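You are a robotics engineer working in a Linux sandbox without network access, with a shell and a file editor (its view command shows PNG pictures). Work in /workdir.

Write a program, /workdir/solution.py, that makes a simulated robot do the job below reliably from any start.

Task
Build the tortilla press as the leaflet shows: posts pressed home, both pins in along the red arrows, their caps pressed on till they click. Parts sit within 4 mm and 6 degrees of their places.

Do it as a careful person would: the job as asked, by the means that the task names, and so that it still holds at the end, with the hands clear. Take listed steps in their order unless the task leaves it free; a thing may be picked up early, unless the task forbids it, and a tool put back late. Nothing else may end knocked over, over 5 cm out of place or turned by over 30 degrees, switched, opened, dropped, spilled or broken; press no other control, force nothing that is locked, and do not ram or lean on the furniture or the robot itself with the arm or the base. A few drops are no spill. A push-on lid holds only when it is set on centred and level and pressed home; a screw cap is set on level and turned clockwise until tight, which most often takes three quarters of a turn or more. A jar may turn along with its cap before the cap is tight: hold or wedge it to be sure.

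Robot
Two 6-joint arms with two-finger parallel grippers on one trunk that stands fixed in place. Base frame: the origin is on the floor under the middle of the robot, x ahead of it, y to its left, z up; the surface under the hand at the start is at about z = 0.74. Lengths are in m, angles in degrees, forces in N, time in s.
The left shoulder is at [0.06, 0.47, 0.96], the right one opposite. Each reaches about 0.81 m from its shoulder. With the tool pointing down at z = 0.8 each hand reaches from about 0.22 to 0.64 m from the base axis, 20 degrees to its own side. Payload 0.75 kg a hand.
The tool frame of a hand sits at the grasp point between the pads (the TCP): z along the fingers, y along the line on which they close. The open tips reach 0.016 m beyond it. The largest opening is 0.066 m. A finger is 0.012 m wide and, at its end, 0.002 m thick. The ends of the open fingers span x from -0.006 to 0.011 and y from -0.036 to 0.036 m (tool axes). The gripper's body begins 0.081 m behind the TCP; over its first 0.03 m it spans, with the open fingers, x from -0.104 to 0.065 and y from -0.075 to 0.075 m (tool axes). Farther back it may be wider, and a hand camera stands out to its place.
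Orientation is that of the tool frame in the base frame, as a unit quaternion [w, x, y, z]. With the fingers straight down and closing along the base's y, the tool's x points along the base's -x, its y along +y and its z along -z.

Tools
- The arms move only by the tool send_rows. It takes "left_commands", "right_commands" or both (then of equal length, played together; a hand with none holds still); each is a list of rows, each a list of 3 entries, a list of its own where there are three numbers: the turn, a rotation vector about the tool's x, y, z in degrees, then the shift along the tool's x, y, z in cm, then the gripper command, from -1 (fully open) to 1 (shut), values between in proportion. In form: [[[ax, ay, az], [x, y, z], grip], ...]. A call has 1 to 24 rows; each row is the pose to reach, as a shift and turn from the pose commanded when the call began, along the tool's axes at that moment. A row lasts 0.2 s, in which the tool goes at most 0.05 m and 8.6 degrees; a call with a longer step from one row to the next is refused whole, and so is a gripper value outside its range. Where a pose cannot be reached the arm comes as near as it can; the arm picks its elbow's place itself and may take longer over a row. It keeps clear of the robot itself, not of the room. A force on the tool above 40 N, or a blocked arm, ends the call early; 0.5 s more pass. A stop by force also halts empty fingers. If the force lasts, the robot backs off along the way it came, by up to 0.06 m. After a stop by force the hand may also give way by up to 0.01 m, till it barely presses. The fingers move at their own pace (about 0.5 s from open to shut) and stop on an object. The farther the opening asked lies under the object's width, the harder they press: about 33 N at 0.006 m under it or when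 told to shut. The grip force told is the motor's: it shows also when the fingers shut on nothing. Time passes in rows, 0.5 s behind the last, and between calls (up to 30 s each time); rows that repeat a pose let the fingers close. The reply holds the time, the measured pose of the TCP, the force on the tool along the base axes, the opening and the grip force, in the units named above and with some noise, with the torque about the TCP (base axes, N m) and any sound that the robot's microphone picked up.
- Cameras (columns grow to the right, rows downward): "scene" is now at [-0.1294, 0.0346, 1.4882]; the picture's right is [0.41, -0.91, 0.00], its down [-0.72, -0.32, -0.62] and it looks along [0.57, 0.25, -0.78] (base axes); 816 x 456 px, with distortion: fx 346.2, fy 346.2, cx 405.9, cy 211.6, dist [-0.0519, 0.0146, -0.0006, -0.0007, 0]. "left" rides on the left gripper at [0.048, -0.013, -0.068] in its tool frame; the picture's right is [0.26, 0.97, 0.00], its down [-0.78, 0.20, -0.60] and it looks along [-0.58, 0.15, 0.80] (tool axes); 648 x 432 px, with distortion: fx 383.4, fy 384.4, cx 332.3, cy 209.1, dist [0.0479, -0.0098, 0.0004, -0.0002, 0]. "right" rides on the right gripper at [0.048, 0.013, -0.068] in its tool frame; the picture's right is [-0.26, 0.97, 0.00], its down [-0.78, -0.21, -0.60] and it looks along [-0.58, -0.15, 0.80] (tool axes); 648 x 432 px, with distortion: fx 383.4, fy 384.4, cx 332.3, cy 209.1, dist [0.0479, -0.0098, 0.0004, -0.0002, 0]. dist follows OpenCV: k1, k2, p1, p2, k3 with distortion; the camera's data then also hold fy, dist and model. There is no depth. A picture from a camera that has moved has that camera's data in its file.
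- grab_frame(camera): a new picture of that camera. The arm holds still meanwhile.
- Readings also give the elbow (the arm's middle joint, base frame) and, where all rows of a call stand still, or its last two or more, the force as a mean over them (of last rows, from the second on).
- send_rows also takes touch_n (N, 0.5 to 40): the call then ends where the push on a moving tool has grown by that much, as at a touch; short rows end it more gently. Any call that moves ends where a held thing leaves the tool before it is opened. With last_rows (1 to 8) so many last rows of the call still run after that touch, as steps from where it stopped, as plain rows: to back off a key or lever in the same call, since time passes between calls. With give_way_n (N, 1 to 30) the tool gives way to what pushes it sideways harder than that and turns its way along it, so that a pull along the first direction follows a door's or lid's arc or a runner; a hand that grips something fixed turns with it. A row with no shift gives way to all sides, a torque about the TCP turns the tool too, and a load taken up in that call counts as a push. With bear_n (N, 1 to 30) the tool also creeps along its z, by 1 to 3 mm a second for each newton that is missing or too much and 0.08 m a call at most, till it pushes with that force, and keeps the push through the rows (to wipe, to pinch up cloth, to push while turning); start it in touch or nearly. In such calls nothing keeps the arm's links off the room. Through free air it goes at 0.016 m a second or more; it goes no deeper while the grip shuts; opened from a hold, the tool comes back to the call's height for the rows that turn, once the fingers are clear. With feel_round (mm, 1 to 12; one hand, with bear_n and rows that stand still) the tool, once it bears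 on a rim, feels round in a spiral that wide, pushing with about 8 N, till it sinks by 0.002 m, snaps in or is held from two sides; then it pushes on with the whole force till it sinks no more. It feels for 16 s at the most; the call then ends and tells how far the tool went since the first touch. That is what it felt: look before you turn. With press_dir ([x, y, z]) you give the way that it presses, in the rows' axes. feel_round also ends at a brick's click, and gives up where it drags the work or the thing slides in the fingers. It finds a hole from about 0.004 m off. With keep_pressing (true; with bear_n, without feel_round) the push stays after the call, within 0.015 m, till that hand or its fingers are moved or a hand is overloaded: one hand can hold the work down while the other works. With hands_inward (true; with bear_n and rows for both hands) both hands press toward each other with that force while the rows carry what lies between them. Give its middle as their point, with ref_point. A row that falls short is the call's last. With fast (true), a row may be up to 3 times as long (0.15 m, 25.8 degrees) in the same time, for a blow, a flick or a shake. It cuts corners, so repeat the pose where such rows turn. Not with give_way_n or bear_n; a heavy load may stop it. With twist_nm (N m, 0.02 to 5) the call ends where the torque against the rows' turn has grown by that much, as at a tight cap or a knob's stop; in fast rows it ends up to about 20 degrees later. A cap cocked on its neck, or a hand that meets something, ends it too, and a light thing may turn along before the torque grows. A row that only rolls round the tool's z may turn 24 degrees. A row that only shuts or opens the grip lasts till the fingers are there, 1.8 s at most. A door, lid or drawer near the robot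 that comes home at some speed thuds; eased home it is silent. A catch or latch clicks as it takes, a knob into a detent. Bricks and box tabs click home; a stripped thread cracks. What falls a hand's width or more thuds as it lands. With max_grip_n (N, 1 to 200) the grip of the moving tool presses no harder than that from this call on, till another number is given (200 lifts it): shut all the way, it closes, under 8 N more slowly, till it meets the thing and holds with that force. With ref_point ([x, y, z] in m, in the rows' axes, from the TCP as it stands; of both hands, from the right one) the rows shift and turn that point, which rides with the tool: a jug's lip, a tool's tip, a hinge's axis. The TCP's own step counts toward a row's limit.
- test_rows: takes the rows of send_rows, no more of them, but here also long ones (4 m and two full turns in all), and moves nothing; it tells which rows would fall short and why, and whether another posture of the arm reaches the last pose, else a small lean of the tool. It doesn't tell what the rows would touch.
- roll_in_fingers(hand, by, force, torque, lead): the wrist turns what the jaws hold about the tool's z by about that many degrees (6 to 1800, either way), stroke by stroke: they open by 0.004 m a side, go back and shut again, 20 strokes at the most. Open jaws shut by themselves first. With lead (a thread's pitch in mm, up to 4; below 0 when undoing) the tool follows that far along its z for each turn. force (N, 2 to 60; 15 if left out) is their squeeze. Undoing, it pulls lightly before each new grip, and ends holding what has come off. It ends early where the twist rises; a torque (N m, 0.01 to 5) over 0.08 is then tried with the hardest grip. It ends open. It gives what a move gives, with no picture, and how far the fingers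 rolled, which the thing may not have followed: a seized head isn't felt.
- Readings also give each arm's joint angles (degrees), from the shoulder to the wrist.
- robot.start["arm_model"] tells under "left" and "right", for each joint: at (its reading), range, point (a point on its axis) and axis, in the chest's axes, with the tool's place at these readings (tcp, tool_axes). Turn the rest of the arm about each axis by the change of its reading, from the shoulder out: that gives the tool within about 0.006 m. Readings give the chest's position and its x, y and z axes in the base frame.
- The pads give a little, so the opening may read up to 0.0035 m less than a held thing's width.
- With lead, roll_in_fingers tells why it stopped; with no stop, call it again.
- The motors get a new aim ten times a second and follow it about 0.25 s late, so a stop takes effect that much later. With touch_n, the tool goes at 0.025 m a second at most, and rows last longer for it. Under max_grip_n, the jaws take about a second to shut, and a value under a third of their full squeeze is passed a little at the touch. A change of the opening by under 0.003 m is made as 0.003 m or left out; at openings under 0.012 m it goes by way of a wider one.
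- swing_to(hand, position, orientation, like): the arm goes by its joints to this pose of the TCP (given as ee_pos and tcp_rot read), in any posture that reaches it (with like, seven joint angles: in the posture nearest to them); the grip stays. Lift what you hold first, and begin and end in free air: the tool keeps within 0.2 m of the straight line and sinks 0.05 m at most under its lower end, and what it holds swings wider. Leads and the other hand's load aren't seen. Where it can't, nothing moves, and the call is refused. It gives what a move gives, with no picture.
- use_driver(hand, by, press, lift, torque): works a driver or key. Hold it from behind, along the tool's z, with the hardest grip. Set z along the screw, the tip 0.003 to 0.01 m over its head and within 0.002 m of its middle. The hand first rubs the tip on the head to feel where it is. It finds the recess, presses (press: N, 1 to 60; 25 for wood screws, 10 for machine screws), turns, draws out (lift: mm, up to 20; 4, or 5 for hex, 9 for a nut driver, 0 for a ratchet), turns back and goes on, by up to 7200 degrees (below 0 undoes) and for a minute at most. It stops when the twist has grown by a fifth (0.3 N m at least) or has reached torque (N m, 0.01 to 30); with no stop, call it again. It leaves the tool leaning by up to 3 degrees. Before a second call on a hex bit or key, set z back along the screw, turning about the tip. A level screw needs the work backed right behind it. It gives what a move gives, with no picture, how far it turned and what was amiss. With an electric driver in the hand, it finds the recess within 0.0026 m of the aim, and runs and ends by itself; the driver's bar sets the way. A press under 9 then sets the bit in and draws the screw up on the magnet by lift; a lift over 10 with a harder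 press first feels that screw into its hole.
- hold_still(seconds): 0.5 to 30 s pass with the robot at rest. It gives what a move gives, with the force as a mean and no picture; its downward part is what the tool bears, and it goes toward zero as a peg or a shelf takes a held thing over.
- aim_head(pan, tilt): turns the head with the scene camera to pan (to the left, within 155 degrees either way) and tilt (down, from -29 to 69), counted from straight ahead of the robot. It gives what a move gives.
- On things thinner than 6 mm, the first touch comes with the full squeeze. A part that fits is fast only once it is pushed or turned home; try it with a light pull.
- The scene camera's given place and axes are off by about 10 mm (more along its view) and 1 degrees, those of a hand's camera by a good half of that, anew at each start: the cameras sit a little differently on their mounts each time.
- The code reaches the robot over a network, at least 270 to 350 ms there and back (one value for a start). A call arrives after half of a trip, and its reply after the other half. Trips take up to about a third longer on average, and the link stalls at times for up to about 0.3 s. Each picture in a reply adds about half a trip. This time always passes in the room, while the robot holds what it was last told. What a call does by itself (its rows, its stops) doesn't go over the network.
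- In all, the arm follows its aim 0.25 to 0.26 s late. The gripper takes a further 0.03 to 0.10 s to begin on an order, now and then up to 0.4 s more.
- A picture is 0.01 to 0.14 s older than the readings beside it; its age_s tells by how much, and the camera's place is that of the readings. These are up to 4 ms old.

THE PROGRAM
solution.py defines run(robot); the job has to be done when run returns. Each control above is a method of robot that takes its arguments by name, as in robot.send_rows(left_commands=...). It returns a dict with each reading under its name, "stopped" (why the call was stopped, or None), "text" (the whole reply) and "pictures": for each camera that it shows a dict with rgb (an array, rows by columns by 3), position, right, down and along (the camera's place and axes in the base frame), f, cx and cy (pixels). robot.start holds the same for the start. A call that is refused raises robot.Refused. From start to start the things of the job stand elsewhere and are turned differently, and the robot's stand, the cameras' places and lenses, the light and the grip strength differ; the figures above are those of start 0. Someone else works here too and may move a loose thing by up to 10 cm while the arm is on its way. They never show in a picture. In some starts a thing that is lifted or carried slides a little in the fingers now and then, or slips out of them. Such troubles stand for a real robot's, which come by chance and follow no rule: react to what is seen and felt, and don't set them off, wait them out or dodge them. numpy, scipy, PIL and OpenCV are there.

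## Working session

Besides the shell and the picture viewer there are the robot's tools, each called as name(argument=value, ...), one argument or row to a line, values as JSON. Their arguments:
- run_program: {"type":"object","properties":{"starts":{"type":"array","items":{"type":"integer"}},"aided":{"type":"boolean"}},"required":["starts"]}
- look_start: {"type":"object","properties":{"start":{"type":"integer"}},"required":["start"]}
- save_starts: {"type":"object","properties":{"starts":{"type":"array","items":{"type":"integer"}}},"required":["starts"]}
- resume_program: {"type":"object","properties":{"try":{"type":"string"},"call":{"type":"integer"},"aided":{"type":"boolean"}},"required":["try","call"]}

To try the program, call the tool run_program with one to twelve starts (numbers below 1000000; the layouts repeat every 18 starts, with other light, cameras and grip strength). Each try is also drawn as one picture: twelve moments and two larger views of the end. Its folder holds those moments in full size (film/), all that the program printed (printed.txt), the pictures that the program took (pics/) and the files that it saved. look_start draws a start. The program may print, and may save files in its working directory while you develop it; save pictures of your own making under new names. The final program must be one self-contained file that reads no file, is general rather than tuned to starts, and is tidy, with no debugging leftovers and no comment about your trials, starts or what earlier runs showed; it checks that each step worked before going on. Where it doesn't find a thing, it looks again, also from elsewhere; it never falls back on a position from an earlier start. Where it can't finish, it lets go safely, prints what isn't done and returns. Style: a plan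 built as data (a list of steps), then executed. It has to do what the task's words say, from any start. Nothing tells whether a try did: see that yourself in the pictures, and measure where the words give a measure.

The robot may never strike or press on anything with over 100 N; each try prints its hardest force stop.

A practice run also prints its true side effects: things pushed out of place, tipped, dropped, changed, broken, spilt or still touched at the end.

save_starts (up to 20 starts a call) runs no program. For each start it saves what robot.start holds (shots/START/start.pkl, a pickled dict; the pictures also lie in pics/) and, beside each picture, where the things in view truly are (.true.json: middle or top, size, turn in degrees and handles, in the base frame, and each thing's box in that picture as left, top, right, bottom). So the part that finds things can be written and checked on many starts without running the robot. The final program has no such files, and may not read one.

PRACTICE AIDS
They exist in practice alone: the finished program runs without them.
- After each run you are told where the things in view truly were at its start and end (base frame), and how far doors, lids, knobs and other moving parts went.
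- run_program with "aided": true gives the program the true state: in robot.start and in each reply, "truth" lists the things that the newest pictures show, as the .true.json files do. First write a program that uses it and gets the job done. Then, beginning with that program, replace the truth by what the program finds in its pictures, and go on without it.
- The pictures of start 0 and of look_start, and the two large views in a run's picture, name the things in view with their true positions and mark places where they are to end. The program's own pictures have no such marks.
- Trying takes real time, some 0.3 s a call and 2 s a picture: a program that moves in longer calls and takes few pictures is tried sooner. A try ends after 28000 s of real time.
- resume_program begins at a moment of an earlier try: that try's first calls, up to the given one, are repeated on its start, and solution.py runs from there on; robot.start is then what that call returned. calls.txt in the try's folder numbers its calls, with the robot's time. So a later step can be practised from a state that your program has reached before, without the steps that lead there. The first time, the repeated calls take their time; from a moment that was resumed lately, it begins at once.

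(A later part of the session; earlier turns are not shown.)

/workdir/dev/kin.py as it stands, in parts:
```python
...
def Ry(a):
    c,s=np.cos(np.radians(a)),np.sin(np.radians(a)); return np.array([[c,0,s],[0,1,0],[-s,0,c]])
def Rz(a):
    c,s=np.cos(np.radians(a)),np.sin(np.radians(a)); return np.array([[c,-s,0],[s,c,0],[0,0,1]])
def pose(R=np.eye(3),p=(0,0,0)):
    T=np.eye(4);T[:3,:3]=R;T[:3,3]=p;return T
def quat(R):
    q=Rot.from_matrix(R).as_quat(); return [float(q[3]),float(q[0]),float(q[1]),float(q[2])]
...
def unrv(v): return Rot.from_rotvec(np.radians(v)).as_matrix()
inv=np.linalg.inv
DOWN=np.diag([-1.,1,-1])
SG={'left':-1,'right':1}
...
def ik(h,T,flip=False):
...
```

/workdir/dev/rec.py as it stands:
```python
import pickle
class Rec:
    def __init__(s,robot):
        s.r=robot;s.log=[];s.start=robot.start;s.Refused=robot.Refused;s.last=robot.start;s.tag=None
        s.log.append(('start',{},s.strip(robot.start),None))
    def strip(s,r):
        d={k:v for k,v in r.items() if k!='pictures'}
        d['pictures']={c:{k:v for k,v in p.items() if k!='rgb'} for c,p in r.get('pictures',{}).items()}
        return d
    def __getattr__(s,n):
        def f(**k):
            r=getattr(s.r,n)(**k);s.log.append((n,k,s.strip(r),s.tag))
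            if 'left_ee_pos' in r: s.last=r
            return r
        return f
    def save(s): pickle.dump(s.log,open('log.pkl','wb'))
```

```bash
cd /workdir; cat runs/003*/printed.txt | head -72; ls runs/003*/ runs/003*/pics | head -30
```

```text
0 3 [ 2.73  0.44 -0.   -0.27  0.11 -0.03] [1.7, 1.2, 1.9] [-0.1, 0.08, 0.11] 6.4
0 2.5 [ 2.53  0.54 -0.   -0.27  0.11 -0.23] [-2.4, -0.8, 1.0] [0.05, -0.08, -0.07] 7.4
0 2 [ 2.03  0.54 -0.   -0.27  0.01 -0.33] [0.2, 0.7, 1.5] [-0.1, 0.01, 0.08] 8.4
0 1.5 [ 1.63  0.54  0.1  -0.27  0.01 -0.13] [1.1, 0.9, 2.4] [-0.09, 0.08, 0.03] 9.5
0 1 [ 0.93  0.54  0.1  -0.27  0.01 -0.23] [-1.8, -0.6, 0.8] [0.01, -0.07, -0.01] 10.5
0 0.5 [ 0.53  0.54  0.2  -0.27  0.01 -0.23] [-3.5, -4.1, 1.4] [0.06, -0.13, -0.05] 11.5
0 0 [ 0.03  0.54  0.2  -0.17  0.01 -0.23] [-1.9, -1.0, 0.9] [0.0, -0.08, 0.02] 12.6
0 -0.5 [-0.47  0.54  0.2  -0.17  0.01 -0.23] [-2.6, -1.4, 0.7] [0.02, -0.11, -0.01] 13.6
0 -1 [-0.97  0.54  0.2  -0.17  0.11 -0.23] [-3.2, -2.8, 0.4] [0.04, -0.13, -0.06] 14.6
0 -3 [-2.97  0.54  0.2  -0.17  0.11 -0.23] [-2.2, -2.2, 1.3] [0.02, -0.08, -0.09] 15.7
0 0 [-0.27  0.64  0.1  -0.17  0.11 -0.13] [-0.4, 0.3, 2.5] [-0.09, 0.01, 0.08] 16.7
1 3 [-0.17  3.34  0.1  -0.27  0.11 -0.13] [-2.2, -2.8, 0.4] [0.08, -0.01, 0.0] 17.8
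1 2.5 [-0.07  3.44  0.1  -0.37  0.11 -0.03] [-1.5, -1.3, 1.0] [-0.03, 0.1, 0.01] 18.8
1 2 [-0.07  3.44  0.1  -0.27  0.11 -0.13] [1.9, 1.8, -0.1] [-0.09, 0.09, 0.1] 19.9
1 1.5 [-0.07  3.34  0.1  -0.27  0.51 -0.03] [-2.6, -3.1, -2.5] [0.08, -0.08, -0.08] 20.9
1 1 [-0.07  3.34  0.1  -0.07  0.51 -0.33] [2.4, 0.8, -2.0] [-0.09, 0.02, 0.05] 21.9
1 0.5 [-0.07  3.24 -0.   -0.17  0.11 -0.33] [5.1, 5.3, -1.8] [-0.07, 0.1, 0.04] 22.9
1 0 [-0.07  2.74  0.1  -0.27  0.11  0.07] [4.1, 4.6, -2.1] [-0.07, 0.08, 0.04] 23.9
1 -0.5 [-0.07  2.54  0.1  -0.27  0.11  0.07] [2.1, 1.1, -3.2] [0.03, 0.03, -0.02] 25.0
1 -1 [-0.07  2.14 -0.   -0.47  0.21  0.07] [0.1, 1.0, -3.9] [0.1, -0.09, -0.02] 26.0
1 -3 [-0.07  0.14 -0.   -0.27  0.21 -0.13] [1.7, 1.9, -2.3] [0.06, -0.1, -0.01] 27.0
1 0 [-0.07  0.54 -0.   -0.17 -0.19 -0.33] [-1.3, -1.7, 0.8] [0.08, -0.03, -0.06] 28.1
2 3 [-0.07  0.84  3.1  -0.27 -0.09 -0.23] [1.8, 1.3, 1.8] [-0.03, 0.07, 0.04] 29.1
2 2.5 [-0.07  0.84  3.3  -0.17  0.01 -0.13] [-5.0, -3.9, -1.3] [-0.01, -0.15, -0.07] 30.1
2 2 [-0.07  0.84  3.   -0.07  0.01 -0.13] [-3.2, -3.9, 0.1] [-0.08, 0.15, 0.01] 31.2
2 1.5 [-0.07  0.84  2.5  -0.17 -0.09 -0.13] [-3.6, -4.0, -1.3] [-0.04, 0.08, 0.03] 32.3
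2 1 [-0.07  0.84  1.7  -0.17  0.01 -0.13] [-5.0, -4.6, -0.3] [0.02, 0.04, -0.01] 33.5
2 0.5 [-0.07  0.84  1.1  -0.17  0.21 -0.13] [-5.6, -4.8, -1.6] [0.04, -0.11, -0.01] 34.5
2 0 [-0.07  0.84  0.7  -0.17  0.21 -0.23] [-5.4, -4.9, -0.3] [-0.03, -0.04, 0.03] 35.5
2 -0.5 [-0.07  0.84  0.5  -0.17 -0.19 -0.03] [-1.3, -3.0, -0.5] [-0.04, 0.12, 0.09] 36.5
2 -1 [-0.07  0.84 -0.1  -0.27 -0.29  0.07] [-4.0, -5.2, -0.5] [0.02, 0.06, 0.0] 37.5
2 -3 [-0.07  0.84 -2.2  -0.37 -0.19  0.07] [-3.5, -4.3, -1.0] [0.13, -0.07, -0.08] 38.5
2 0 [-0.07  0.94 -0.2  -0.27 -0.19 -0.13] [1.9, 2.3, 2.2] [-0.04, -0.04, 0.03] 39.5
3 3 [-0.07  0.94  0.1   2.73 -0.19 -0.43] [1.8, 1.9, 1.4] [-0.1, 0.04, 0.0] 40.6
3 2.5 [-0.07  0.94  0.1   2.43  0.01 -0.23] [-4.7, -2.9, 0.5] [0.1, -0.08, -0.05] 41.6
3 2 [-0.07  0.94  0.1   1.83  0.01 -0.13] [-0.3, -0.5, 1.0] [0.04, 0.1, 0.03] 42.7
3 1.5 [-0.07  0.94  0.1   1.23  0.01  0.07] [-0.3, -1.7, 0.6] [0.03, 0.02, -0.02] 43.7
3 1 [-0.07  0.94  0.2   0.63 -0.09  0.17] [2.1, 1.4, 0.8] [-0.02, 0.07, 0.03] 45.0
3 0.5 [-0.07  0.94  0.2   0.63  0.01 -0.33] [-1.5, -0.1, 0.0] [0.02, -0.07, -0.04] 46.0
3 0 [-0.07  0.94  0.2  -0.07  0.11 -0.03] [-3.9, -2.8, 1.0] [0.09, -0.07, -0.05] 47.0
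3 -0.5 [-0.07  0.94  0.2  -0.87 -0.09 -0.03] [0.9, 0.0, 0.6] [-0.02, 0.13, 0.05] 48.2
3 -1 [-0.07  0.94  0.2  -0.87 -0.09 -0.03] [-1.6, -0.9, 1.1] [0.03, -0.04, -0.04] 49.3
3 -3 [-0.07  1.04  0.2  -2.97  0.11 -0.23] [-3.8, -3.4, 0.0] [0.08, -0.04, -0.04] 50.4
3 0 [-0.07  1.04  0.2  -0.87  0.21  0.07] [-4.7, -3.8, 0.2] [0.05, -0.11, -0.01] 51.4
4 3 [-0.07  1.04  0.1  -0.37  2.81  0.07] [-2.9, -2.4, -0.1] [0.11, -0.1, -0.02] 52.5
4 2.5 [-0.07  1.04  0.1  -0.17  2.81 -0.23] [0.0, -0.8, 0.8] [-0.08, 0.08, 0.08] 53.5
4 2 [-0.07  1.04  0.1  -0.47  2.41  0.17] [-1.3, -2.9, 0.4] [-0.04, 0.12, 0.09] 54.5
4 1.5 [-0.07  1.04  0.1  -0.47  1.81  0.17] [1.4, 1.0, 1.1] [-0.14, 0.1, 0.11] 55.6
4 1 [-0.07  1.04  0.1  -0.37  1.31 -0.03] [1.7, 1.2, 1.1] [-0.1, 0.06, 0.05] 56.6
4 0.5 [-0.07  1.04  0.1  -0.17  0.51 -0.03] [1.9, 0.3, 1.6] [-0.07, 0.01, 0.05] 57.8
4 0 [ 0.03  1.04  0.1  -0.37  0.21 -0.03] [0.1, -0.4, 1.9] [-0.03, 0.13, 0.02] 58.8
4 -0.5 [ 0.03  1.04  0.2  -0.17 -0.49 -0.03] [2.1, 1.0, 1.2] [-0.13, 0.07, 0.07] 59.9
4 -1 [ 0.03  1.04  0.2  -0.37 -0.59 -0.03] [-1.9, -2.3, -0.2] [-0.05, 0.1, 0.0] 60.9
4 -3 [ 0.03  1.04  0.2  -0.47 -2.79  0.07] [2.1, 2.2, 0.5] [-0.03, 0.15, 0.06] 61.9
4 0 [ 0.03  1.04  0.3  -0.47 -0.29  0.07] [1.3, 0.8, -0.1] [0.08, -0.09, -0.02] 63.0
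5 3 [ 0.03  1.04  0.3  -0.47 -0.09  2.87] [1.8, 1.3, 0.1] [0.03, -0.09, -0.06] 64.0
5 2.5 [ 0.03  1.04  0.4  -0.27 -0.09  2.37] [1.5, 1.9, 0.8] [0.0, 0.13, 0.01] 65.0
5 2 [ 0.03  1.04  0.4  -0.27 -0.19  2.37] [1.7, 1.5, 0.7] [0.0, 0.14, 0.03] 66.1
5 1.5 [ 0.03  1.04  0.4  -0.27 -0.19  1.97] [1.5, 1.5, 1.0] [0.02, 0.11, 0.03] 67.1
5 1 [ 0.03  1.04  0.4  -0.27 -0.19  1.17] [-1.5, -0.8, -0.5] [0.02, 0.0, -0.04] 68.2
5 0.5 [ 0.03  1.04  0.4  -0.27 -0.19  0.67] [1.4, 1.5, 1.1] [-0.01, 0.13, 0.03] 69.2
5 0 [ 0.03  1.04  0.4  -0.27 -0.19  0.17] [1.6, 1.3, 0.7] [-0.03, 0.1, 0.02] 70.2
5 -0.5 [ 0.03  1.04  0.4  -0.47 -0.19 -0.03] [-2.3, -2.5, -0.7] [0.08, -0.02, -0.09] 71.2
5 -1 [ 0.03  1.04  0.4  -0.57 -0.19 -0.53] [-0.7, -1.6, 0.1] [-0.03, -0.02, 0.05] 72.3
5 -3 [ 0.03  1.04  0.4  -0.27 -0.09 -2.63] [-1.1, -2.3, -0.3] [0.04, 0.0, -0.03] 73.4
5 0 [ 0.03  1.04  0.4  -0.27  0.01 -0.13] [-3.0, -3.2, -0.9] [0.1, -0.1, -0.06] 74.4
[ 0.03  1.04  0.3  -0.27  0.01 -0.03] [-2.0, -2.2, -0.8] [0.07, -0.1, -0.02] 77.2
[ 0.03  1.14  0.2  -0.27  0.01 -0.03] [-1.6, -1.4, -1.3] [0.07, -0.11, -0.04] 80.0
[ 0.03  1.14  0.2  -0.27  0.11 -0.03] [-2.1, -2.1, -0.7] [0.07, -0.05, -0.05] 82.9
[ 0.03  1.14  0.1  -0.27  0.11  0.07] [-1.0, -1.6, -0.2] [0.04, -0.03, -0.03] 85.8
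time: 85.8
left_ee_pos: [0.2995, 0.3006, 0.9947]
runs/003_start2/:
calls.txt
film
film.png
log.pkl
pics
printed.txt
solution.py

runs/003_start2/pics:
000_left.json
000_left.png
000_right.json
000_right.png
000_scene.json
000_scene.png
```

```bash
cd /workdir; cat > dev/e2.py <<'EOF'
def run(robot):
    robot=Rec(robot)
    try: go(robot)
    finally: robot.save()
CAMP={'left':np.array([.048,-.013,-.068]),'right':np.array([.048,.013,-.068])}
def go(robot):
    cmd={}
    def sw(h,T,like=None):
        try:
            r=robot.swing_to(hand=h,position=T[:3,3].tolist(),orientation=quat(T[:3,:3])); cmd[h]=T
            return r
        except robot.Refused as e:
            print('refused',e)
    def look(h,p,yaw,tilt,d):
        R=Rz(yaw)@Ry(-tilt)@DOWN
        a=np.array([-.42,-.15*SG[h],.9]);a/=np.linalg.norm(a)
        T=pose(R,np.array(p)-R@(a*d+CAMP[h]))
        if sw(h,T): robot.grab_frame(camera=h)
        print(np.round(T[:3,3],3))
    sw('left',pose(DOWN,[0.3,0.35,1.0]))
    h='right'
    look(h,[0.399,-0.195,0.76],40,-20,.15)
    look(h,[0.399,-0.195,0.76],40,25,.16)
    look(h,[0.472,-0.114,0.76],40,-10,.15)
    look(h,[0.412,-0.303,0.76],0,-20,.15)
    look(h,[0.266,-0.225,0.76],60,-25,.2)
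    look(h,[0.28,-0.29,0.76],60,-25,.14)
    look(h,[0.28,-0.29,0.76],-70,0,.14)
    look(h,[0.26,-0.17,0.76],100,10,.15)
    look(h,[0.24,0.04,0.774],70,-15,.15)
    look(h,[0.47,0.04,0.774],50,10,.16)
    sw('right',pose(DOWN,[0.3,-0.35,1.0]))
    h='left'
    look(h,[0.42,0.237,0.77],-20,-25,.3)
    look(h,[0.50,0.237,0.77],-70,25,.2)
    look(h,[0.42,0.402,0.76],0,-25,.33)
    look(h,[0.54,0.39,0.76],-60,20,.18)
    look(h,[0.32,0.41,0.76],-70,0,.18)
    look(h,[0.36,0.04,0.774],-50,-15,.33)
EOF
cat dev/kin.py dev/rec.py dev/e2.py > solution.py
```

```text
(no output)
```

run_program(
  starts=[2],
)

```text
start 2: the program ran to its end; ended at 50 s after 34 calls; force stops 0; side effects: none; picture: runs/004_start2/film.png
truly, at the start (base frame, m): tortilla press base middle [0.358, 0.042, 0.757], turned -91.0 degrees; press plate middle [0.419, 0.237, 0.761], turned -91.0 degrees; lever middle [0.42, 0.402, 0.751], turned 84.0 degrees; steel pin middle [0.282, -0.194, 0.757], turned 15.0 degrees; steel pin middle [0.235, -0.206, 0.757], turned 15.0 degrees; short post middle [0.399, -0.195, 0.75], turned -126.0 degrees; short post middle [0.504, -0.246, 0.75], turned -83.0 degrees; tall post middle [0.412, -0.303, 0.75], turned 149.0 degrees; tall post middle [0.472, -0.114, 0.75], turned -67.0 degrees; red cap middle [0.306, -0.285, 0.756], turned 15.0 degrees; red cap middle [0.259, -0.297, 0.756], turned 15.0 degrees; pin rest middle [0.266, -0.225, 0.748], turned -75.0 degrees
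truly, at the end (base frame, m): tortilla press base middle [0.358, 0.042, 0.757], turned -91.0 degrees; press plate middle [0.419, 0.237, 0.761], turned -91.0 degrees; lever middle [0.42, 0.402, 0.751], turned 84.0 degrees; steel pin middle [0.282, -0.194, 0.757], turned 15.0 degrees; steel pin middle [0.235, -0.206, 0.757], turned 15.0 degrees; short post middle [0.399, -0.195, 0.75], turned -126.0 degrees; short post middle [0.504, -0.246, 0.75], turned -83.0 degrees; tall post middle [0.412, -0.303, 0.75], turned 149.0 degrees; tall post middle [0.472, -0.114, 0.75], turned -67.0 degrees; red cap middle [0.306, -0.285, 0.756], turned 15.0 degrees; red cap middle [0.259, -0.297, 0.756], turned 15.0 degrees; pin rest middle [0.266, -0.225, 0.748], turned -75.0 degrees; leaflet middle [0.733, -0.055, 0.873], turned -91.0 degrees
[ 0.4   -0.182  0.827]
[ 0.354 -0.218  0.82 ]
[ 0.464 -0.109  0.828]
[ 0.421 -0.294  0.827]
[ 0.259 -0.204  0.876]
[ 0.281 -0.273  0.817]
[ 0.284 -0.277  0.817]
[ 0.255 -0.197  0.823]
[0.232 0.046 0.842]
[0.441 0.023 0.845]
[0.423 0.202 0.985]
[0.457 0.306 0.856]
[0.435 0.366 1.004]
[0.499 0.433 0.838]
[0.298 0.431 0.853]
[0.314 0.038 1.017]
```

```bash
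cd /workdir; cat > dev/mont.py <<'EOF'
import cv2,sys,numpy as np,os
def mont(fs,out,cols=2,scale=1,rot=True):
    ims=[]
    for f in fs:
        im=cv2.imread(f) if isinstance(f,str) else f
        if rot and isinstance(f,str) and 'scene' not in f: im=cv2.rotate(im,cv2.ROTATE_180)
        im=cv2.resize(im,None,fx=scale,fy=scale,interpolation=cv2.INTER_AREA if scale<1 else cv2.INTER_CUBIC)
        if isinstance(f,str): cv2.putText(im,os.path.basename(f)[:-4],(3,14),0,.5,(0,255,255),1)
        ims.append(im)
    H=max(i.shape[0] for i in ims);W=max(i.shape[1] for i in ims)
    ims=[np.pad(i,((0,H-i.shape[0]),(0,W-i.shape[1]),(0,0))) for i in ims]
    while len(ims)%cols: ims.append(ims[0]*0)
    cv2.imwrite(out,np.vstack([np.hstack(ims[i:i+cols]) for i in range(0,len(ims),cols)]))
if __name__=='__main__':
    mont(sys.argv[4:],sys.argv[1],int(sys.argv[2]),float(sys.argv[3]))
EOF
fs=$(ls runs/004*/pics/*.png | grep -v /000_); echo $fs; python3 dev/mont.py pics/a.png 2 1 $(echo $fs | cut -d' ' -f1-6);  python3 dev/mont.py pics/b.png 2 1 $(echo $fs | cut -d' ' -f7-12); python3 dev/mont.py pics/c.png 2 1 $(echo $fs | cut -d' ' -f13-18)
```

```text
runs/004_start2/pics/003_right.png runs/004_start2/pics/006_right.png runs/004_start2/pics/008_right.png runs/004_start2/pics/011_right.png runs/004_start2/pics/013_right.png runs/004_start2/pics/015_right.png runs/004_start2/pics/018_right.png runs/004_start2/pics/020_right.png runs/004_start2/pics/023_right.png runs/004_start2/pics/025_right.png runs/004_start2/pics/029_left.png runs/004_start2/pics/032_left.png runs/004_start2/pics/034_left.png runs/004_start2/pics/037_left.png runs/004_start2/pics/039_left.png runs/004_start2/pics/042_left.png
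```

View /workdir/pics/a.png

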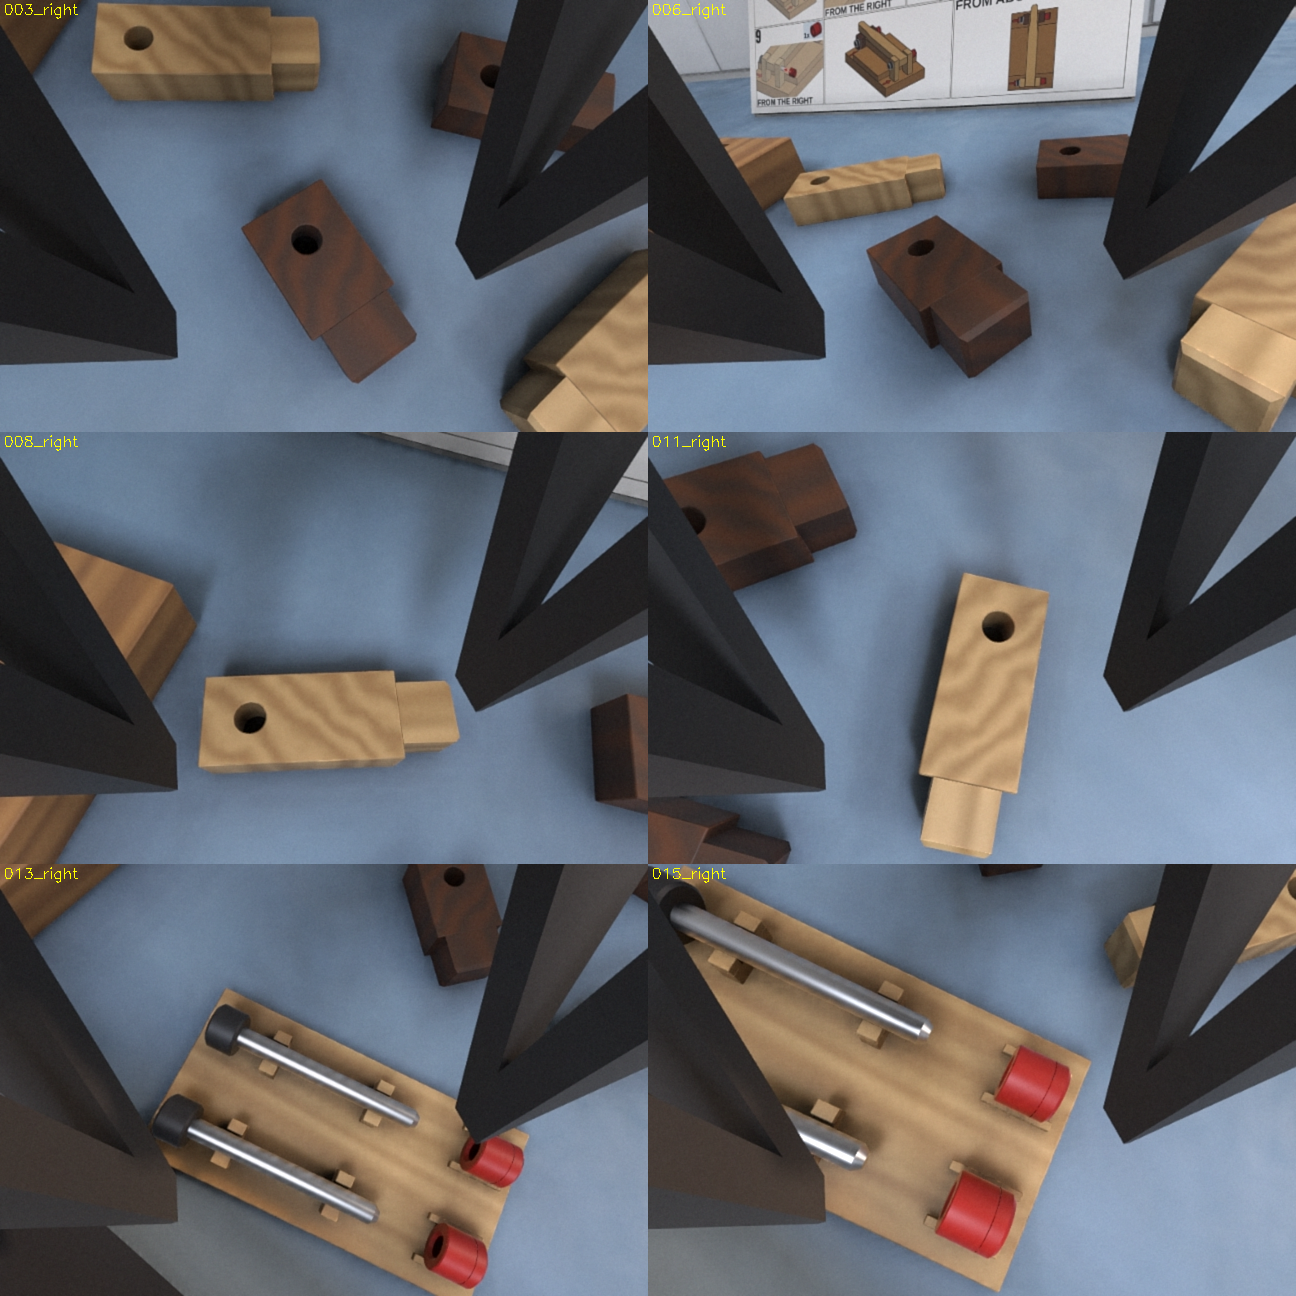

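View /workdir/pics/b.png

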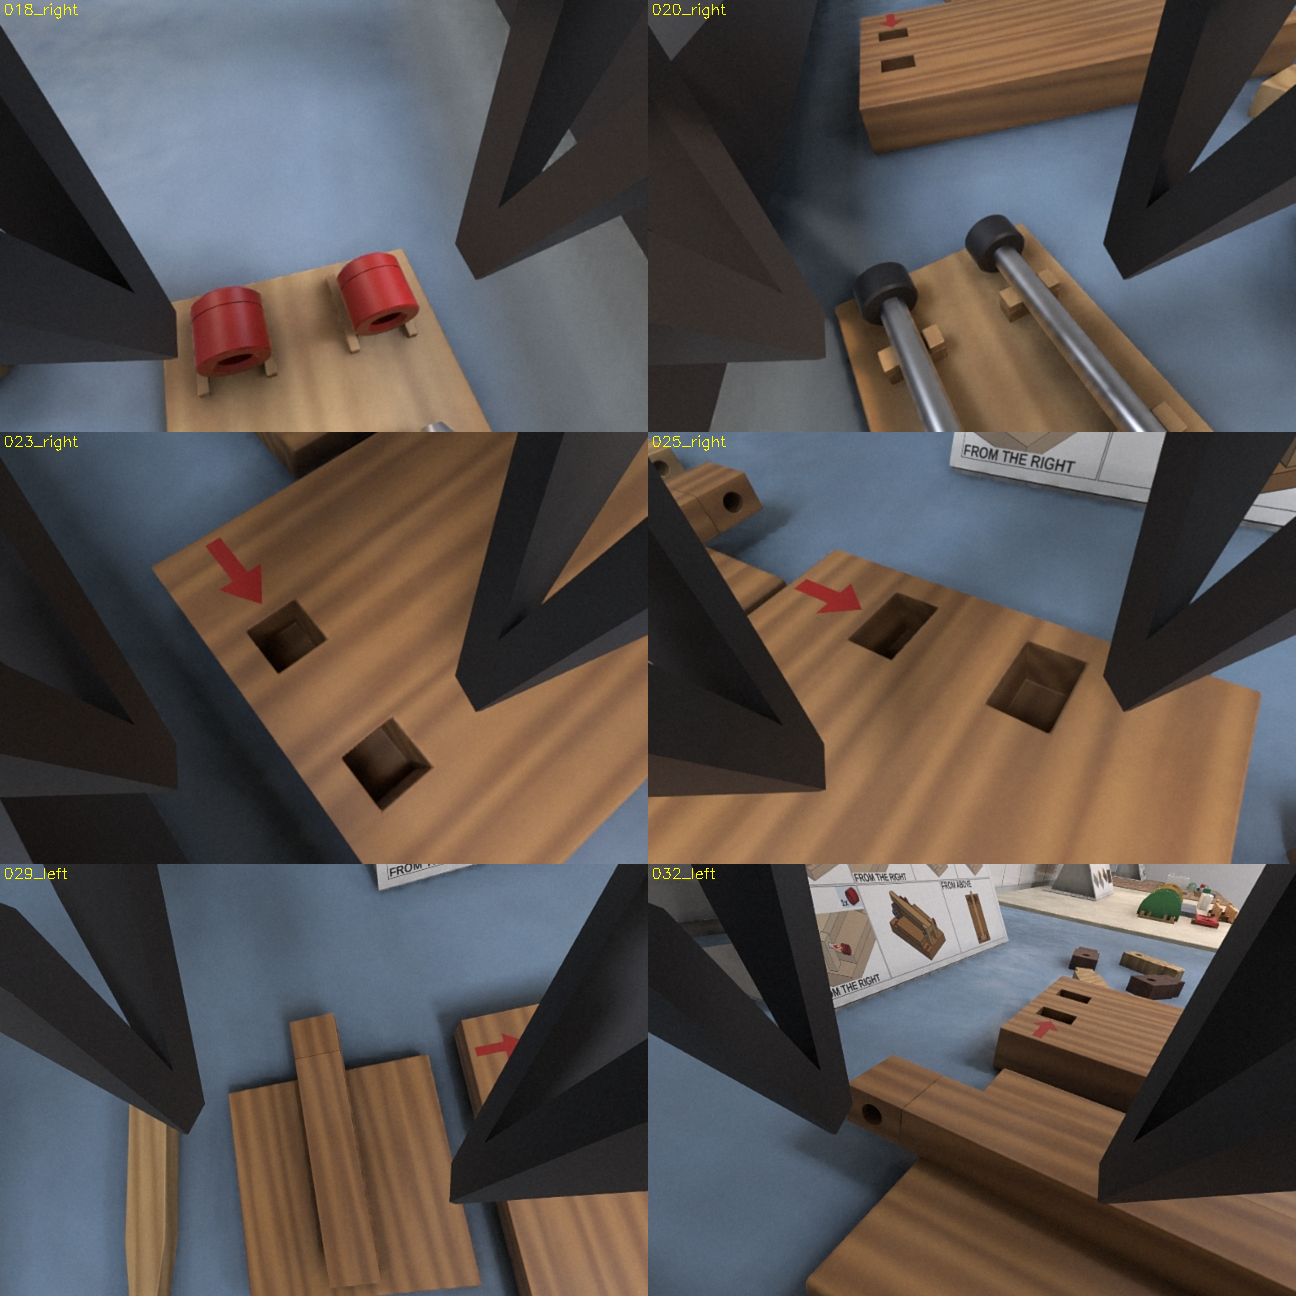

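View /workdir/pics/c.png

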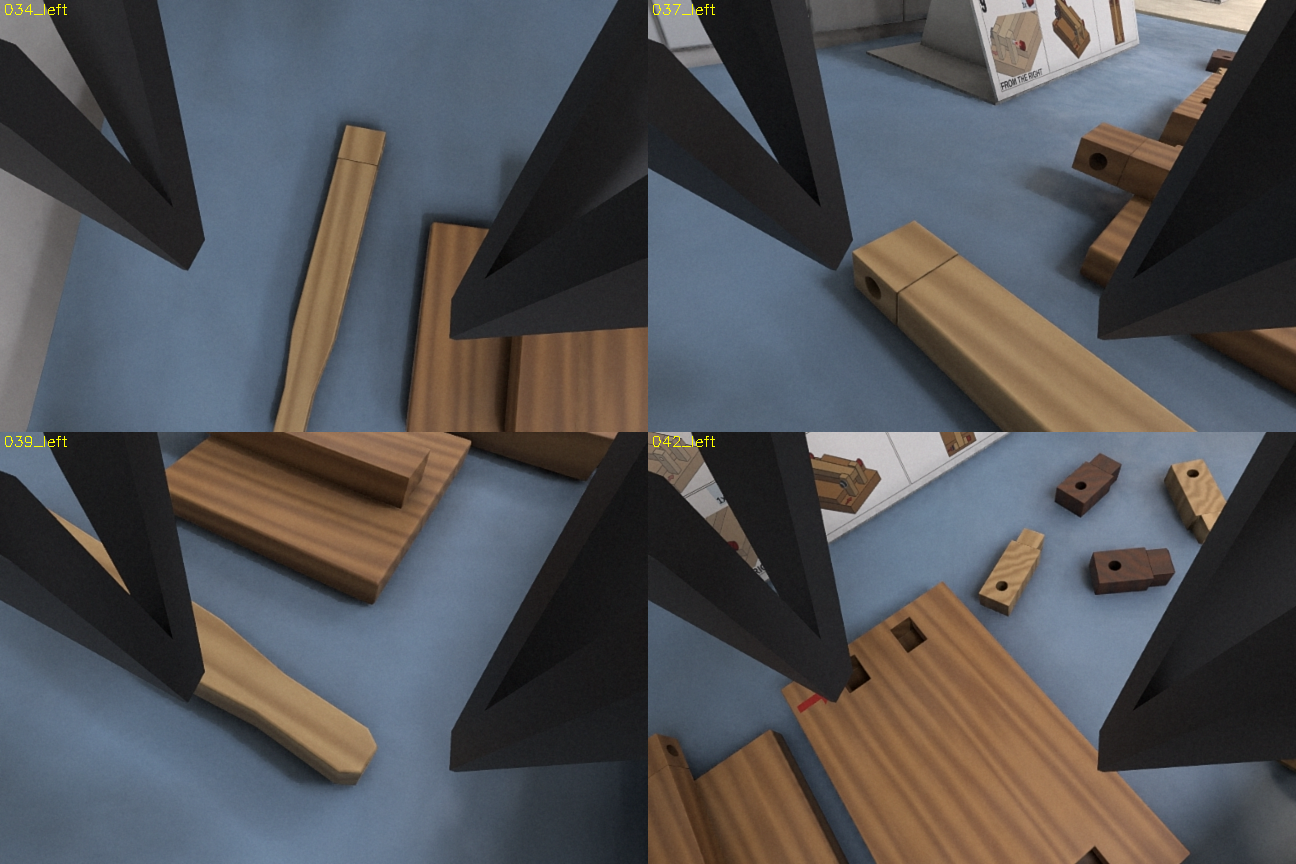

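```bash
cd /workdir; cat > dev/util.py <<'EOF'
import cv2,json,numpy as np,pickle,glob
from kin import *
def loadpic(f):
    d=json.load(open(f[:-4]+'.json'));d['rgb']=cv2.imread(f)[:,:,::-1].copy();return d
def campose(d):
    R=np.array([d['right'],d['down'],d['along']]).T;u,_,v=np.linalg.svd(R);return pose(u@v,d['position'])
def K(d): return np.array([[d['f'],0,d['cx']],[0,d['fy'],d['cy']],[0,0,1]]),np.array(d['dist'],float)
def zoom(f,x0,y0,x1,y1,s=4,rot=True,step=10,gain=1):
    im=cv2.imread(f)
    if rot: im=cv2.rotate(im,cv2.ROTATE_180)
    c=cv2.resize(cv2.convertScaleAbs(im[y0:y1,x0:x1],alpha=gain),None,fx=s,fy=s,interpolation=cv2.INTER_CUBIC)
    return c
EOF
cd dev; python3 - <<'EOF'
from util import *
from scipy.optimize import least_squares
P='../runs/004_start2/pics/'
# hand-picked corners (rotated-picture coordinates) -> joint solve of camera poses and mortise layout
def un(p): return [647-p[0],431-p[1]]
def pts(th):
    a,hw,yt,lt,ys,ls=th
    d={'c--':(-.085,-.138),'c-+':(-.085,.138),'c++':(.085,.138),'c+-':(.085,-.138)}
    for n,sx in (('L',-1),('R',1)):
        for e,y,l in (('t',-yt,lt),('s',ys,ls)):
            for i,u in (('-',-1),('+',1)):
                for j,v in (('-',-1),('+',1)): d[n+e+i+j]=(sx*a+u*hw,y+v*l)
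    return d
obs={'023_right':{'c--':(152,135),'Lt--':(246,199),'Lt-+':(297,168),'Lt++':(327,207),'Lt+-':(278,242),'Rt--':(341,326),'Rt-+':(394,286),'Rt++':(433,335),'Rt+-':(383,379)},
'025_right':{'c-+':(185,118),'c++':(613,260),'Ls-+':(249,161),'Ls++':(290,175),'Ls+-':(245,228),'Ls--':(200,208),'Rs-+':(380,210),'Rs++':(439,230),'Rs+-':(402,301),'Rs--':(338,272)},
'042_left':{'c-+':(133,258),'c++':(294,150),'c+-':(541,420),'Rs-+':(243,198),'Rs++':(262,185),'Rs+-':(280,206),'Rs--':(259,221)}}
Tb=pose(Rz(-91),[.358,.042,.774]);ds={k:loadpic(P+k+'.png') for k in obs}
def res(x):
    d=pts(x[:6]);o=[]
    for i,(k,ob) in enumerate(obs.items()):
        T=inv(campose(ds[k])@pose(unrv(x[6+6*i:9+6*i]),x[9+6*i:12+6*i]))@Tb
        X=np.array([list(d[n])+[0] for n in ob])@T[:3,:3].T+T[:3,3]
        uv=cv2.projectPoints(X,np.zeros(3),np.zeros(3),*K(ds[k]))[0][:,0]
        o+=list((uv-[un(p) for p in ob.values()]).ravel())
    return np.array(o)
r=least_squares(res,np.r_[.03,.01,.115,.012,.115,.014,np.zeros(18)],x_scale='jac')
print(np.round(r.x[:6]*1000,1),np.round(r.fun,1));print(np.round(r.x[6:].reshape(3,6),4))
EOF
python3 - <<'EOF'
from util import *
from mont import mont
P='../runs/004_start2/pics/'
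mont([zoom(P+'006_right.png',210,205,400,385,3,gain=1.8),zoom(P+'025_right.png',290,170,480,350,3,gain=1.8),zoom(P+'015_right.png',190,100,440,280,3),zoom(P+'018_right.png',180,240,430,420,3),zoom(P+'006_right.png',470,250,648,430,3),zoom('../shots/13/pics/000_scene.png',290,0,450,120,4,rot=False,gain=2.5)],'../pics/a.png',2)
EOF
```

```text
[ 29.1  10.4 111.8  11.6 112.7  14.3] [ 0.1  0.2 -0.6 -0.6  1.  -0.2 -1.  -0.  -0.   0.8 -1.  -0.2  1.1  0.4
 -0.6  0.3  1.  -0.7 -0.9  0.2  0.1 -0.4  1.   0.5 -0.  -1.   0.8 -0.3
 -0.4 -0.3  0.4  1.3  0.2 -0.2 -0.4 -0.1 -0.8  0.3 -0.1  0.  -1.1  0.1
 -0.1  0.1  0.7  0.1  0.6  0.   0.8 -0.9 -0.7  0.5]
[[-3.3470e-01 -9.8000e-03  4.1665e+00 -6.0000e-04 -1.0000e-03  4.6000e-03]
 [ 3.1941e+00  1.0830e-01  6.6426e+00 -4.3000e-03  1.0400e-02  6.7000e-03]
 [ 1.8585e+00  2.0429e+00  3.9706e+00  1.0500e-02 -4.0000e-04 -5.7000e-03]]
```

View /workdir/pics/a.png

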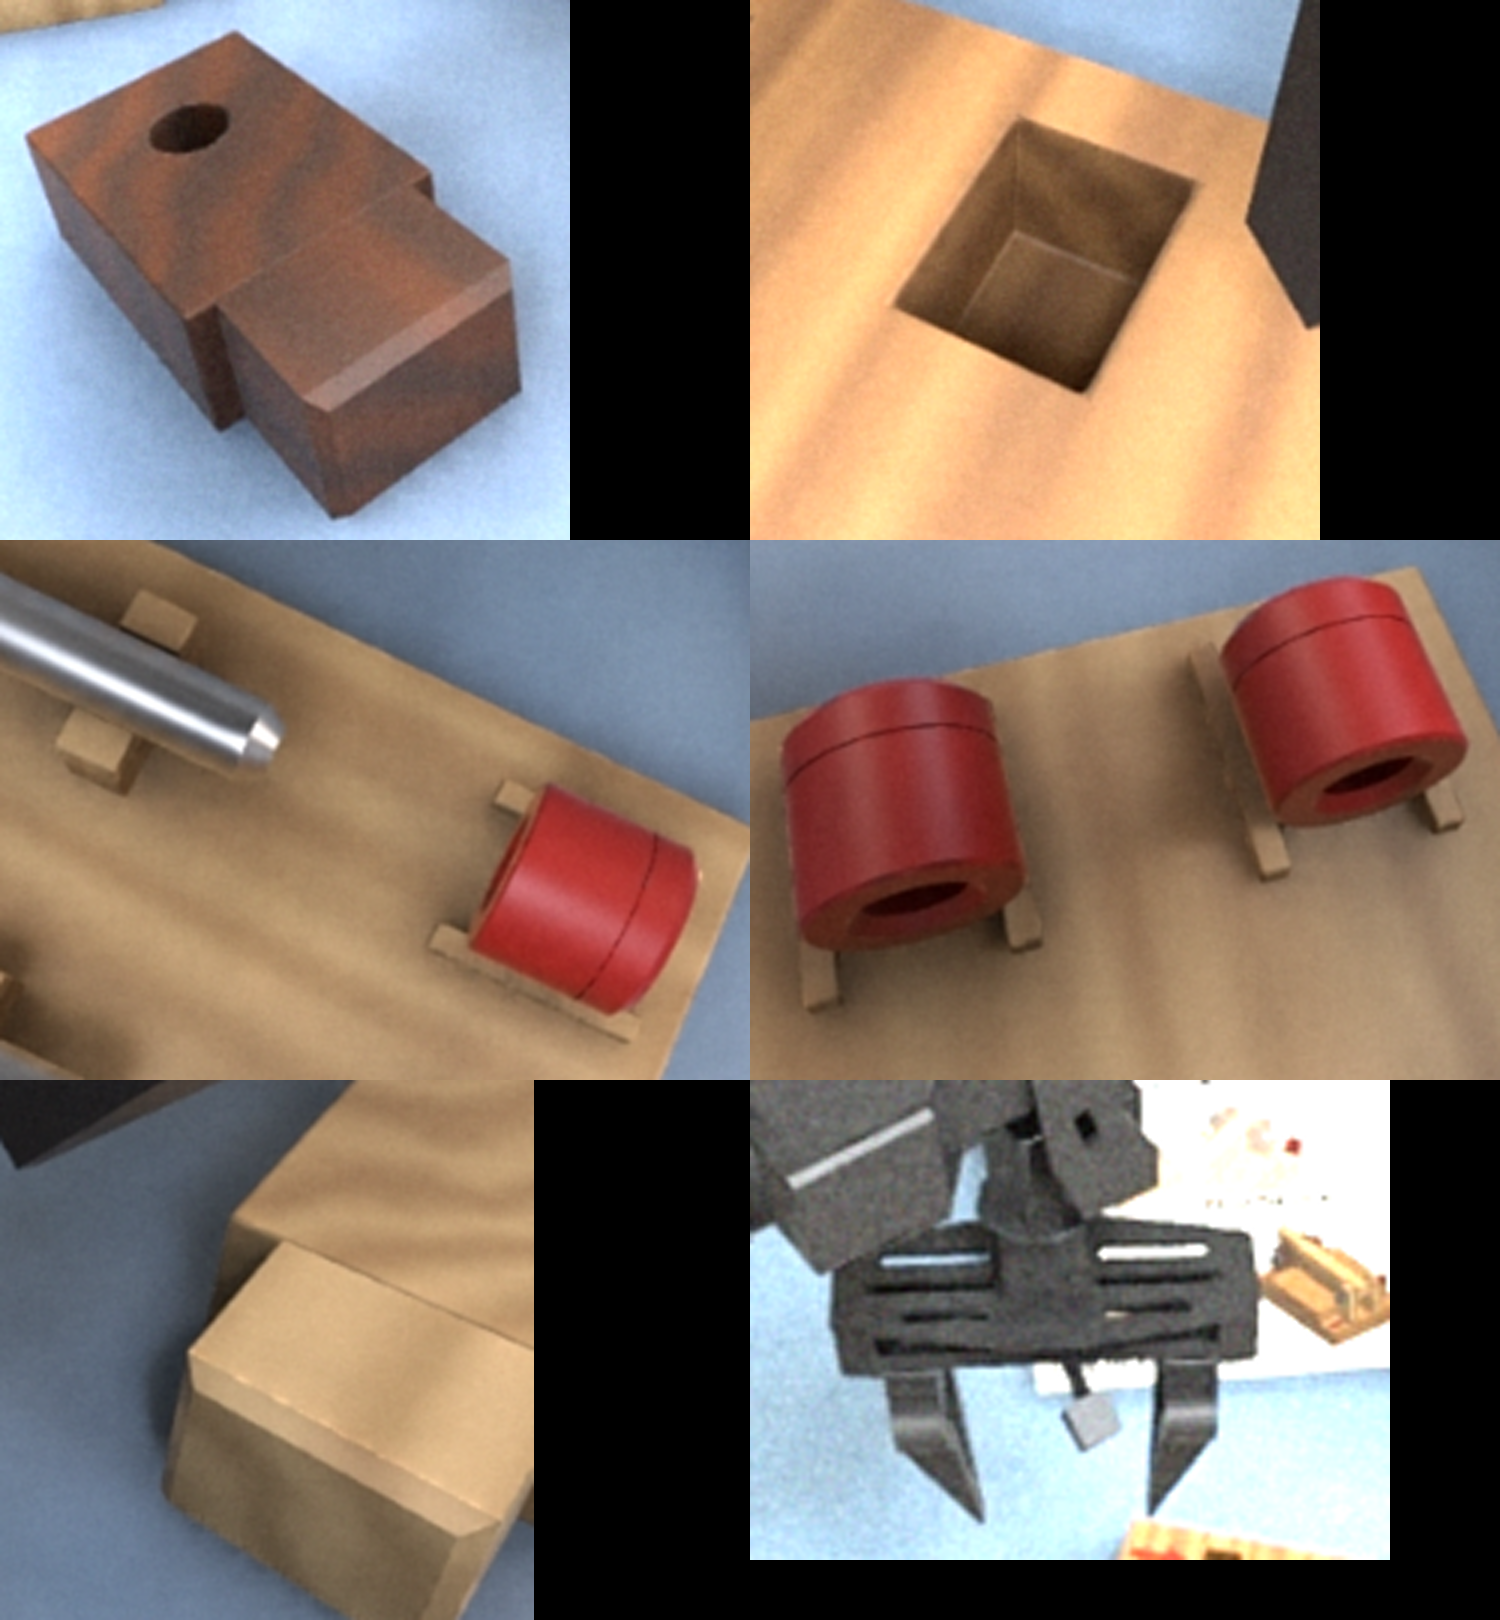

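```bash
cd /workdir; cat > dev/e3.py <<'EOF'
def run(robot):
    robot=Rec(robot)
    try: go(robot)
    finally: robot.save()
CAMP={'left':np.array([.048,-.013,-.068]),'right':np.array([.048,.013,-.068])}
LIM=np.array([[-175,175],[-104,70],[2,178],[-175,175],[-105,126],[-175,175]])
def go(robot):
    rng=np.random.default_rng(int(robot.start['left_ee_pos'][0]*1e4))
    b=[t for t in robot.start['truth'] if 'base' in t['name']][0]
    def sw(h,T):
        q=ik(h,T)
        try:
            return robot.swing_to(hand=h,position=T[:3,3].tolist(),orientation=quat(T[:3,:3]),like=[q[0],q[1],0,q[2],q[3],q[4],q[5]])
        except robot.Refused as e:
            print('refused',e)
    park={h:pose(DOWN,[0.27,-SG[h]*0.52,1.0]) for h in SG}
    for h in SG: sw(h,park[h])
    robot.aim_head(pan=0,tilt=55)
    robot.grab_frame(camera='scene')
    for h in SG:
        sw(h,pose(Rz(SG[h]*30)@Ry(15)@DOWN,[0.55,-SG[h]*0.5,.9]))
        for g in (-1,-.3,.4,1):
            r=robot.send_rows(**{h+'_commands':[[[0,0,0],[0,0,0],g]]*3}); robot.grab_frame(camera=h)
        r=robot.send_rows(**{h+'_commands':[[[0,0,0],[0,0,0],-1]]*3})
        n=0
        while n<18:
            p=np.array(b['centre'])+[rng.uniform(-.09,.09),rng.uniform(-.03,.03),.017]
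            az=rng.uniform(-180,180);R=Rz(az)@Ry(-rng.uniform(0,55))@Rz(rng.uniform(-180,180))@DOWN
            a=np.array([-.55,-.15*SG[h],.82]);a/=np.linalg.norm(a)
            T=pose(R,p-R@(a*rng.uniform(.2,.33)+CAMP[h]))
            q=ik(h,T)
            if q is None or (q<LIM[:,0]+8).any() or (q>LIM[:,1]-8).any() or q[2]<25 or abs(q[4])<15: continue
            if T[2,3]<.87 or T[0,3]>.56 or T[0,3]<.27 or (R@a)[2]>-.55: continue
            if sw(h,T): robot.grab_frame(camera=h); n+=1
        sw(h,pose(DOWN,[0.33,-SG[h]*0.3,1.0]))
        sw(h,park[h])
EOF
cat dev/kin.py dev/rec.py dev/e3.py > solution.py
```

```text
(no output)
```

run_program(
  starts=[4,5,13],
  aided=true,
)

```text
start 4: the program ran to its end; ended at 156 s after 100 calls; force stops 0; side effects: none; picture: runs/005_start4/film.png
truly, at the start (base frame, m): tortilla press base middle [0.42, -0.069, 0.757], turned -89.0 degrees; press plate middle [0.418, 0.137, 0.761], turned -82.0 degrees; lever middle [0.415, 0.313, 0.751], turned -77.0 degrees; steel pin middle [0.288, -0.318, 0.757], turned 5.0 degrees; steel pin middle [0.24, -0.323, 0.757], turned 5.0 degrees; short post middle [0.401, -0.259, 0.75], turned -74.0 degrees; short post middle [0.563, -0.38, 0.75], turned -147.0 degrees; tall post middle [0.493, -0.225, 0.75], turned -7.0 degrees; tall post middle [0.416, -0.407, 0.75], turned -109.0 degrees; red cap middle [0.296, -0.412, 0.756], turned 5.0 degrees; red cap middle [0.249, -0.416, 0.756], turned 5.0 degrees; pin rest middle [0.267, -0.346, 0.748], turned -85.0 degrees; leaflet middle [0.741, -0.101, 0.873], turned -87.0 degrees
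truly, at the end (base frame, m): tortilla press base middle [0.42, -0.069, 0.757], turned -89.0 degrees; press plate middle [0.418, 0.137, 0.761], turned -82.0 degrees; lever middle [0.415, 0.313, 0.751], turned -77.0 degrees; steel pin middle [0.288, -0.318, 0.757], turned 5.0 degrees; steel pin middle [0.24, -0.323, 0.757], turned 5.0 degrees; short post middle [0.401, -0.259, 0.75], turned -74.0 degrees; short post middle [0.563, -0.38, 0.75], turned -147.0 degrees; tall post middle [0.493, -0.225, 0.75], turned -7.0 degrees; tall post middle [0.416, -0.407, 0.75], turned -109.0 degrees; red cap middle [0.296, -0.412, 0.756], turned 5.0 degrees; red cap middle [0.249, -0.416, 0.756], turned 5.0 degrees; pin rest middle [0.267, -0.346, 0.748], turned -85.0 degrees

start 5: the program ran to its end; ended at 148 s after 100 calls; force stops 0; side effects: none; picture: runs/005_start5/film.png
truly, at the start (base frame, m): tortilla press base middle [0.45, 0.079, 0.757], turned -96.0 degrees; press plate middle [0.451, 0.285, 0.761], turned -90.0 degrees; lever middle [0.433, 0.479, 0.751], turned -75.0 degrees; steel pin middle [0.34, -0.129, 0.757], turned -3.0 degrees; steel pin middle [0.293, -0.126, 0.757], turned -3.0 degrees; short post middle [0.284, -0.344, 0.75], turned 122.0 degrees; short post middle [0.527, -0.165, 0.75], turned -59.0 degrees; tall post middle [0.649, -0.152, 0.75], turned -164.0 degrees; tall post middle [0.484, -0.074, 0.75], turned -153.0 degrees; red cap middle [0.336, -0.223, 0.756], turned -3.0 degrees; red cap middle [0.288, -0.22, 0.756], turned -3.0 degrees; pin rest middle [0.316, -0.154, 0.748], turned -93.0 degrees
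truly, at the end (base frame, m): tortilla press base middle [0.45, 0.079, 0.757], turned -96.0 degrees; press plate middle [0.451, 0.285, 0.761], turned -90.0 degrees; lever middle [0.433, 0.479, 0.751], turned -75.0 degrees; steel pin middle [0.34, -0.129, 0.757], turned -3.0 degrees; steel pin middle [0.293, -0.126, 0.757], turned -3.0 degrees; short post middle [0.284, -0.344, 0.75], turned 122.0 degrees; short post middle [0.527, -0.165, 0.75], turned -59.0 degrees; tall post middle [0.649, -0.152, 0.75], turned -164.0 degrees; tall post middle [0.484, -0.074, 0.75], turned -153.0 degrees; red cap middle [0.336, -0.223, 0.756], turned -3.0 degrees; red cap middle [0.288, -0.22, 0.756], turned -3.0 degrees; pin rest middle [0.316, -0.154, 0.748], turned -93.0 degrees

start 13: the program ran to its end; ended at 145 s after 100 calls; force stops 0; side effects: none; picture: runs/005_start13/film.png
truly, at the start (base frame, m): tortilla press base middle [0.376, -0.049, 0.757], turned -106.0 degrees; press plate middle [0.355, 0.207, 0.761], turned -98.0 degrees; lever middle [0.392, 0.418, 0.751], turned -62.0 degrees; steel pin middle [0.365, -0.259, 0.757], turned -6.0 degrees; steel pin middle [0.317, -0.254, 0.757], turned -6.0 degrees; short post middle [0.449, -0.247, 0.75], turned 167.0 degrees; short post middle [0.469, -0.45, 0.75], turned -171.0 degrees; tall post middle [0.361, -0.453, 0.75], turned -177.0 degrees; tall post middle [0.564, -0.284, 0.75], turned 131.0 degrees; red cap middle [0.354, -0.352, 0.756], turned -6.0 degrees; red cap middle [0.306, -0.347, 0.756], turned -6.0 degrees; pin rest middle [0.339, -0.282, 0.748], turned -96.0 degrees
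truly, at the end (base frame, m): tortilla press base middle [0.376, -0.049, 0.757], turned -106.0 degrees; press plate middle [0.355, 0.207, 0.761], turned -98.0 degrees; lever middle [0.392, 0.418, 0.751], turned -62.0 degrees; steel pin middle [0.365, -0.259, 0.757], turned -6.0 degrees; steel pin middle [0.317, -0.254, 0.757], turned -6.0 degrees; short post middle [0.449, -0.247, 0.75], turned 167.0 degrees; short post middle [0.469, -0.45, 0.75], turned -171.0 degrees; tall post middle [0.361, -0.453, 0.75], turned -177.0 degrees; tall post middle [0.564, -0.284, 0.75], turned 131.0 degrees; red cap middle [0.354, -0.352, 0.756], turned -6.0 degrees; red cap middle [0.306, -0.347, 0.756], turned -6.0 degrees; pin rest middle [0.339, -0.282, 0.748], turned -96.0 degrees
```

```bash
cd /workdir; ls runs; ls -l --time-style=full-iso runs/*/log.pkl; fs=$(ls runs/*_start4/pics/*.png | grep -v /000_); python3 dev/mont.py pics/a.png 4 0.6 $(echo $fs | cut -d' ' -f2-17)
```

```text
002_start3
003_start2
004_start2
005_start13
005_start4
005_start5
-rw-r--r-- 1 agent agent 160149 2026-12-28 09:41:07.739361939 +0000 runs/003_start2/log.pkl
-rw-r--r-- 1 agent agent  46341 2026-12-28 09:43:30.696417230 +0000 runs/004_start2/log.pkl
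-rw-r--r-- 1 agent agent 319172 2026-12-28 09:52:08.827733786 +0000 runs/005_start13/log.pkl
-rw-r--r-- 1 agent agent 323148 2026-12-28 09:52:33.398517209 +0000 runs/005_start4/log.pkl
-rw-r--r-- 1 agent agent 324620 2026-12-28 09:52:12.675631678 +0000 runs/005_start5/log.pkl
```

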